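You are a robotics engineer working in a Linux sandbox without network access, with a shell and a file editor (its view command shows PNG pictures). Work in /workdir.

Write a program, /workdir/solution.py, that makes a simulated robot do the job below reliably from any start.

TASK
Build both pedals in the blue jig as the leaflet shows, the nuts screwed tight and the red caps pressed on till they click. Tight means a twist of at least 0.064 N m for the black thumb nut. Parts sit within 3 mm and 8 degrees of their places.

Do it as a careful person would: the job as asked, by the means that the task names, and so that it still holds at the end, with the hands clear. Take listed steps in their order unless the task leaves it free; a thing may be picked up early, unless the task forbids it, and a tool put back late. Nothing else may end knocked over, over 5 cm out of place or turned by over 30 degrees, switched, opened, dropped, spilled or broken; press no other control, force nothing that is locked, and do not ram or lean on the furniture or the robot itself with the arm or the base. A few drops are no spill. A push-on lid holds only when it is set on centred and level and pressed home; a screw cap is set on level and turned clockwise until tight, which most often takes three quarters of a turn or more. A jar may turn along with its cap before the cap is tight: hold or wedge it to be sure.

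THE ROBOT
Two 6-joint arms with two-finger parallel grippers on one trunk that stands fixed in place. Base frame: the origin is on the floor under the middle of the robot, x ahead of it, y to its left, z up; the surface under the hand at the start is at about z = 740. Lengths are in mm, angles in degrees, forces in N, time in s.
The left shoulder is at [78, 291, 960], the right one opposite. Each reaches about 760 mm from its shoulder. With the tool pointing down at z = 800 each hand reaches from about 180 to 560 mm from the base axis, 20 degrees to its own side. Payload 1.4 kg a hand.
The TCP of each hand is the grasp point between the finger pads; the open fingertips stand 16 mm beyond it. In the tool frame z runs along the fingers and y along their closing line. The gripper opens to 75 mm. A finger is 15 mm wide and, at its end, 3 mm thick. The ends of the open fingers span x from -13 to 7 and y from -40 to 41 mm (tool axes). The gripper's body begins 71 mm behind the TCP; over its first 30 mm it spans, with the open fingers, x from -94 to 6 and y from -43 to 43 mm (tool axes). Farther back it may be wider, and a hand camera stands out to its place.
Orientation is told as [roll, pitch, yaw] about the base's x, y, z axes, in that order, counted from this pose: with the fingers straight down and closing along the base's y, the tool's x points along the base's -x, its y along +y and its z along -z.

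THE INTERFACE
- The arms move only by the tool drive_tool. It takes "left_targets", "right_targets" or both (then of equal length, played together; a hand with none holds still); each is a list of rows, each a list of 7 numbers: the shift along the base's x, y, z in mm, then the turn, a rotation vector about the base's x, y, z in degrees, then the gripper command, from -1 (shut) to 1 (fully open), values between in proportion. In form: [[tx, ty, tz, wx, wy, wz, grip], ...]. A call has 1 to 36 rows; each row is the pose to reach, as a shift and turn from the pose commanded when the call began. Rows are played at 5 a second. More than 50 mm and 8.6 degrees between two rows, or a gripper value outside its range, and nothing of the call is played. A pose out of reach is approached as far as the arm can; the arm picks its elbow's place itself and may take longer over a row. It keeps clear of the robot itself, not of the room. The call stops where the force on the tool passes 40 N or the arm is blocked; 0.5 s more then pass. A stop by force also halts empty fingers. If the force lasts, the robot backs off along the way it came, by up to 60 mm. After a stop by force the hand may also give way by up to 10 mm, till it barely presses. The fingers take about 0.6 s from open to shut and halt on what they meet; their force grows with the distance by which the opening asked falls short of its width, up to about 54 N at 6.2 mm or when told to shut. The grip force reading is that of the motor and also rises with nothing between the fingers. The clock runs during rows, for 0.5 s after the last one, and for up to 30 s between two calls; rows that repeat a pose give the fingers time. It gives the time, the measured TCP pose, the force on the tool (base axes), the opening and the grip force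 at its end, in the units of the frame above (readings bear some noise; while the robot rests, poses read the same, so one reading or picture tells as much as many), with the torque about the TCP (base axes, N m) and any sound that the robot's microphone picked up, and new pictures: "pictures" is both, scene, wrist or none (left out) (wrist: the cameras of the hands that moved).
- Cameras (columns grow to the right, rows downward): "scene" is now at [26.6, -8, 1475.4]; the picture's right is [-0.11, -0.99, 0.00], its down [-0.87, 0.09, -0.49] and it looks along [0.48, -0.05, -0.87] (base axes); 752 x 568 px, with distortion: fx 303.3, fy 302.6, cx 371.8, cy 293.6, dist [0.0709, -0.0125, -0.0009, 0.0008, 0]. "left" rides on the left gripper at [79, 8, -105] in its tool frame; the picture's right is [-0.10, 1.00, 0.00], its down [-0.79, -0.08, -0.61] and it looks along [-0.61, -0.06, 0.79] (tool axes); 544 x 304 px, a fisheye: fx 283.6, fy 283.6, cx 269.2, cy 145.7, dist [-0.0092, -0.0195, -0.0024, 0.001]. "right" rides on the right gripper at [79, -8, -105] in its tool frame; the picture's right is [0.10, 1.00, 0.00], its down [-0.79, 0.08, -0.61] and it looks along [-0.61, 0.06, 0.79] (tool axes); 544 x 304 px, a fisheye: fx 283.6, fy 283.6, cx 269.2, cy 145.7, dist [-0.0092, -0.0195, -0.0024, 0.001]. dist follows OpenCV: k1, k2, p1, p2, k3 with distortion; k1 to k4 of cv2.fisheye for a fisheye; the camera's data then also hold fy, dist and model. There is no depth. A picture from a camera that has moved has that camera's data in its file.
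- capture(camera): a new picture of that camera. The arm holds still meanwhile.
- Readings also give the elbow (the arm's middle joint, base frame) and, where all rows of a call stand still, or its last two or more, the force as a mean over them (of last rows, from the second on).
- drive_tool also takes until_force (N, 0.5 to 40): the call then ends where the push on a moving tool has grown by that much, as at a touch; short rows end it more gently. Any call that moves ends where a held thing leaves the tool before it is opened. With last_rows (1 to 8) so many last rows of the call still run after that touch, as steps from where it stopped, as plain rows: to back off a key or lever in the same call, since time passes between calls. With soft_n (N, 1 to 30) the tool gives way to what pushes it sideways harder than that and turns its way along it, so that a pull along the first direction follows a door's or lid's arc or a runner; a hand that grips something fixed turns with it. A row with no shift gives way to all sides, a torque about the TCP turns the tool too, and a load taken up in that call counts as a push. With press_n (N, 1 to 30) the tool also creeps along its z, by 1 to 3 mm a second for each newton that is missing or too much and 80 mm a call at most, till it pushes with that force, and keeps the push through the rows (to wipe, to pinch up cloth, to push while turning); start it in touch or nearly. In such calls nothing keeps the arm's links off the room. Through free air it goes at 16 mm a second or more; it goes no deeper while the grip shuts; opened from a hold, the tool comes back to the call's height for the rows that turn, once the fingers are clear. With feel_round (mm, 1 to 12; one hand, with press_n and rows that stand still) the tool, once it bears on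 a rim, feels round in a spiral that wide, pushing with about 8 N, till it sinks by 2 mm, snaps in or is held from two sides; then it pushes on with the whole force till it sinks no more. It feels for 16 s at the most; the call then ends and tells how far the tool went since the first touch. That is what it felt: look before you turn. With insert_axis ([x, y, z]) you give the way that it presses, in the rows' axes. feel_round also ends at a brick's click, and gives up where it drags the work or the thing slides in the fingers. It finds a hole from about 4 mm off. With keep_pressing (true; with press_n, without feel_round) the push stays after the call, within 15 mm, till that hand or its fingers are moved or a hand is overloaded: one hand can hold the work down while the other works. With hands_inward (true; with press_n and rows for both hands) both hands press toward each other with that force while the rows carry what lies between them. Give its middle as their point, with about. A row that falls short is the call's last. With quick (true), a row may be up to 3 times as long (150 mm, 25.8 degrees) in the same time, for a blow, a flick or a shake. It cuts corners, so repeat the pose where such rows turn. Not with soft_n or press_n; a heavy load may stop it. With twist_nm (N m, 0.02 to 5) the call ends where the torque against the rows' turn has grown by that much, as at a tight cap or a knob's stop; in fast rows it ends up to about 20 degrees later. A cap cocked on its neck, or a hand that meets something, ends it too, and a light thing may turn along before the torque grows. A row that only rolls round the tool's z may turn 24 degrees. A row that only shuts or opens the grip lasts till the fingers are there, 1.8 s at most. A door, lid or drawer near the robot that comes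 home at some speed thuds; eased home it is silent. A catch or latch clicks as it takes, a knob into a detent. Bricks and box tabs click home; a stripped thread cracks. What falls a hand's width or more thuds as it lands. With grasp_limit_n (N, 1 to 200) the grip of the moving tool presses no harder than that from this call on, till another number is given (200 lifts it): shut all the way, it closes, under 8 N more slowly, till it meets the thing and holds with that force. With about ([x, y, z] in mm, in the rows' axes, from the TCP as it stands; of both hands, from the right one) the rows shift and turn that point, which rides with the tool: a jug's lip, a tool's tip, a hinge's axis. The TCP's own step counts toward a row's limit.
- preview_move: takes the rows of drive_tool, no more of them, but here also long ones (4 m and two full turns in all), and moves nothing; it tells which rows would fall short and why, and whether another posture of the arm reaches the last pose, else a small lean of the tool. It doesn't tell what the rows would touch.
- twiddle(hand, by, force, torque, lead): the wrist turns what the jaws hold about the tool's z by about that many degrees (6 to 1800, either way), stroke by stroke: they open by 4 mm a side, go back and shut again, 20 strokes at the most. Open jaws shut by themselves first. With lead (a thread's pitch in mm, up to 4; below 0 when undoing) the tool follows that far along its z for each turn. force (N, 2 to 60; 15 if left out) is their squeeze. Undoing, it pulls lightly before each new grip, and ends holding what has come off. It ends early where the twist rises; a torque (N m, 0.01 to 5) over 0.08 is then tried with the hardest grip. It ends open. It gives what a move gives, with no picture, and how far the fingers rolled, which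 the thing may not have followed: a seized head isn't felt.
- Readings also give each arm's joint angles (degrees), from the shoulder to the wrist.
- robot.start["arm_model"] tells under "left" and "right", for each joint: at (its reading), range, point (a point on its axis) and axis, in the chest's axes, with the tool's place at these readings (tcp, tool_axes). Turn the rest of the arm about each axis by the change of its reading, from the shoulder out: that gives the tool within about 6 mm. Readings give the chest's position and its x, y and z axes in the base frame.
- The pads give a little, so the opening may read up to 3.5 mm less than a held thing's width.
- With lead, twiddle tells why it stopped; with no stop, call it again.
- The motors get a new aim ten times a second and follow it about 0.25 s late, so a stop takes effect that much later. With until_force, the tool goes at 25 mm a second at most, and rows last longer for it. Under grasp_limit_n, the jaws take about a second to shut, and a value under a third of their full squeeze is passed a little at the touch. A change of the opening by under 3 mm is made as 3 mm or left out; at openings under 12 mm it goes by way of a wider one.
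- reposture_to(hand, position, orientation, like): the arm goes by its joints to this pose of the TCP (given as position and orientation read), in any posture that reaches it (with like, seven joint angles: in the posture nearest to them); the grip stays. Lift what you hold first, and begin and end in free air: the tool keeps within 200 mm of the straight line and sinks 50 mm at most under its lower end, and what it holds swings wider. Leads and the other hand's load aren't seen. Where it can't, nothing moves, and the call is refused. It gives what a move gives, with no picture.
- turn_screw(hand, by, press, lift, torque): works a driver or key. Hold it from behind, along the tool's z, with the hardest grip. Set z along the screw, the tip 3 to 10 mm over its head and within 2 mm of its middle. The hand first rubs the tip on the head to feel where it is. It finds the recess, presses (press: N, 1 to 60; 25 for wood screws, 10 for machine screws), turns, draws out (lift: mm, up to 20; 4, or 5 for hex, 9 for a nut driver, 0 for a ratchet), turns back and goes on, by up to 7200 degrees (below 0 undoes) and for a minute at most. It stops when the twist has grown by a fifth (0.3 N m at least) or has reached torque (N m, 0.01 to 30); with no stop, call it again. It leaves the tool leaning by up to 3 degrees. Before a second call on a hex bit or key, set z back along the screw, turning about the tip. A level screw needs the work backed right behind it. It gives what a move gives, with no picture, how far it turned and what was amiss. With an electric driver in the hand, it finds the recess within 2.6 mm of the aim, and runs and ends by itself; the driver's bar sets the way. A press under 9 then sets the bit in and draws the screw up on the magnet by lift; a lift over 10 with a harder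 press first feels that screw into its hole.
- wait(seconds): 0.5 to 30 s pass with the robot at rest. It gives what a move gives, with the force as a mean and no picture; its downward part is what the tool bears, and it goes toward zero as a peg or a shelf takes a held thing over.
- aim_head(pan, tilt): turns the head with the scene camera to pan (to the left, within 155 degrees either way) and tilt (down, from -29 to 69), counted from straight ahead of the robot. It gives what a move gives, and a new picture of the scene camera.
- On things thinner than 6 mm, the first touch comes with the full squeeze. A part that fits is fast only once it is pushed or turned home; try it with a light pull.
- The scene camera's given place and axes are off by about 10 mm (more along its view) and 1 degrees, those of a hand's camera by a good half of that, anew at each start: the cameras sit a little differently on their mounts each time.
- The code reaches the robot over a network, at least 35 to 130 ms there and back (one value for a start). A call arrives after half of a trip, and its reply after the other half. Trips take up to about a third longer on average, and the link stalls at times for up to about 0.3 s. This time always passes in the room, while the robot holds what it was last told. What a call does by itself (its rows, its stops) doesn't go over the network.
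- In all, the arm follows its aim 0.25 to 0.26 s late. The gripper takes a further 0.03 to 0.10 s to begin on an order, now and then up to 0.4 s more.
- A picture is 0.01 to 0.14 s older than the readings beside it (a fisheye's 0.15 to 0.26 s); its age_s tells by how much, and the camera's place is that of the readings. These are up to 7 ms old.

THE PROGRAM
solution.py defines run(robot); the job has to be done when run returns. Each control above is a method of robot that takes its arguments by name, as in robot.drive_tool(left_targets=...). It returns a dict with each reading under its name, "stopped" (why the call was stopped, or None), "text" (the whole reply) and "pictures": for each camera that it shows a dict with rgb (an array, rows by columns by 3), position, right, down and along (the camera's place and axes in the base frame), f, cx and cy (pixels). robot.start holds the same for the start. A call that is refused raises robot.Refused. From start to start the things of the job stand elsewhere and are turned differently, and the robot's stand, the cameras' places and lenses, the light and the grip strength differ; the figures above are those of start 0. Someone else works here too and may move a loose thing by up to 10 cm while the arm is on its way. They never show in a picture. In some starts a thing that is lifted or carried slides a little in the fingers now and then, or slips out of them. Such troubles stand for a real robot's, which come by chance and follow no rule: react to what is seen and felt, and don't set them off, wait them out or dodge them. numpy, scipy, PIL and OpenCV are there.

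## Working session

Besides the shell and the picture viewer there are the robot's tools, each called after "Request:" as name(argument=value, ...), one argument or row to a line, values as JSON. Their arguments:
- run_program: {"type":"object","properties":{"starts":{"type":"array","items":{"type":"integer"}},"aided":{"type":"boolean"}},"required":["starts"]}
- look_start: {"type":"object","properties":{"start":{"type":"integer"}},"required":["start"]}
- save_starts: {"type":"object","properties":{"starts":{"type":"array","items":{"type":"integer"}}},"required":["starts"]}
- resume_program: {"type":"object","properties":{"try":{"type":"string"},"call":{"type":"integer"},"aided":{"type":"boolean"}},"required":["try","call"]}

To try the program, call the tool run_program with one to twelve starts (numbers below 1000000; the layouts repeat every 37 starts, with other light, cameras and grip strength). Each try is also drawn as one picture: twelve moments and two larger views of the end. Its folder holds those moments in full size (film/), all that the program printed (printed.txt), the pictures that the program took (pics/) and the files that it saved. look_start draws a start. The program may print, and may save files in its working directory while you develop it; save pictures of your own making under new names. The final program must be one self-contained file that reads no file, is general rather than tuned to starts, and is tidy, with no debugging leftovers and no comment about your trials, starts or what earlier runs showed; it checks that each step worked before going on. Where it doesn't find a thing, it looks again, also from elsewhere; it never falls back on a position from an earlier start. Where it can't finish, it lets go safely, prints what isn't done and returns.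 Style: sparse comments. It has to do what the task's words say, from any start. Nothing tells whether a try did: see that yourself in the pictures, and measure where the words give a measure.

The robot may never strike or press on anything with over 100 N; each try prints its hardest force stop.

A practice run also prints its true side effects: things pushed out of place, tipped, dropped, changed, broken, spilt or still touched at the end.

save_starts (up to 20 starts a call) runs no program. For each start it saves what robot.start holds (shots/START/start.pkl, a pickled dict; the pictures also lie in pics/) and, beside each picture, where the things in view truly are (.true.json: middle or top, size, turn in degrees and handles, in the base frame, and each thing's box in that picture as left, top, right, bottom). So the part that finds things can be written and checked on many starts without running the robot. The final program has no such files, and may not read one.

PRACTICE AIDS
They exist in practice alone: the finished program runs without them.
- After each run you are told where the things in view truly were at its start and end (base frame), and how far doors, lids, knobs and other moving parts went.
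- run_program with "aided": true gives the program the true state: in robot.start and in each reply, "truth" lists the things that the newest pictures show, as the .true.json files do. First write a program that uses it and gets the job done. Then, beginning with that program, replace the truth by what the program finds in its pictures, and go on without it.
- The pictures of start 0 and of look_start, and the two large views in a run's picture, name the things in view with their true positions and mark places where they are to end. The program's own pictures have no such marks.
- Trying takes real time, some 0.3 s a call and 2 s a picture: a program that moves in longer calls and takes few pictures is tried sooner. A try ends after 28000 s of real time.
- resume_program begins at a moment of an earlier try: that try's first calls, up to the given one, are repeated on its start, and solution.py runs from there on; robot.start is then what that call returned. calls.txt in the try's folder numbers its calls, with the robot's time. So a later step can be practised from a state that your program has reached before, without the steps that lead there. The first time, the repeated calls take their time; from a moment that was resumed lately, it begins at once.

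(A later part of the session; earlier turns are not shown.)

View /workdir/pics/b.png

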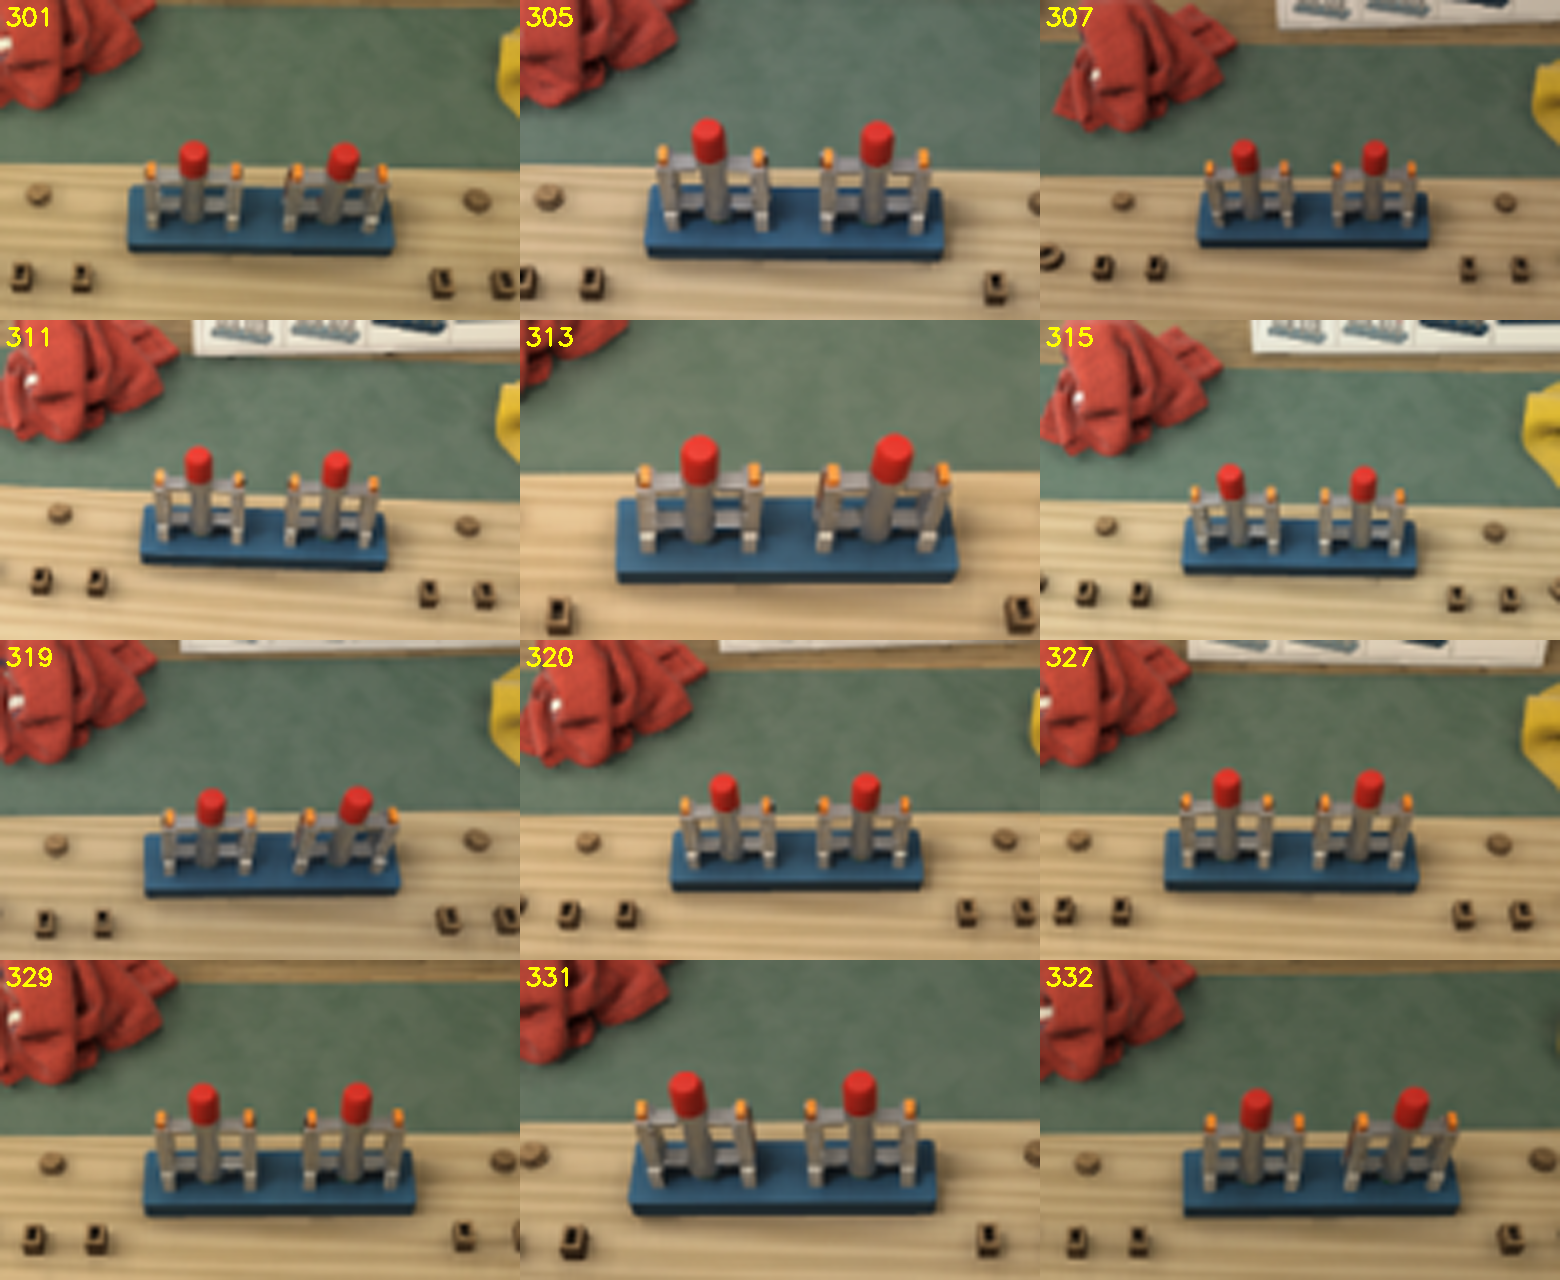

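View /workdir/pics/a.png

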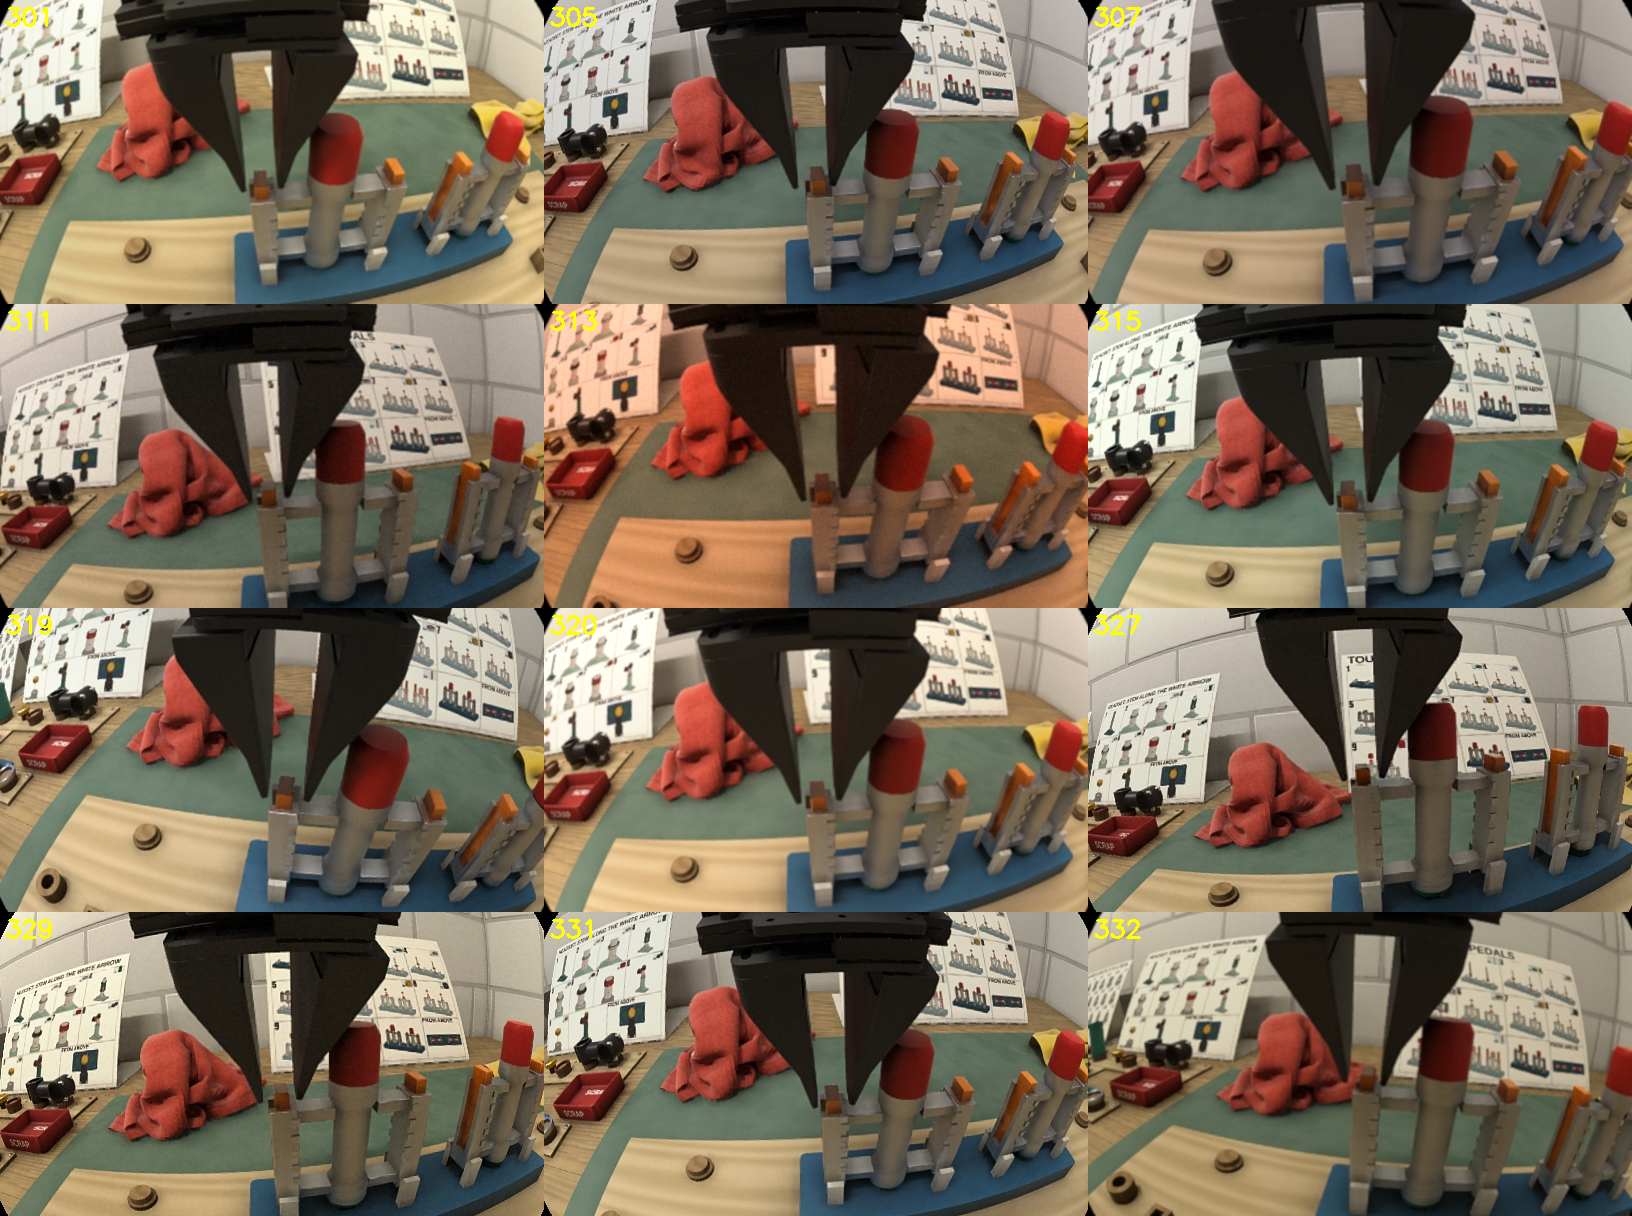

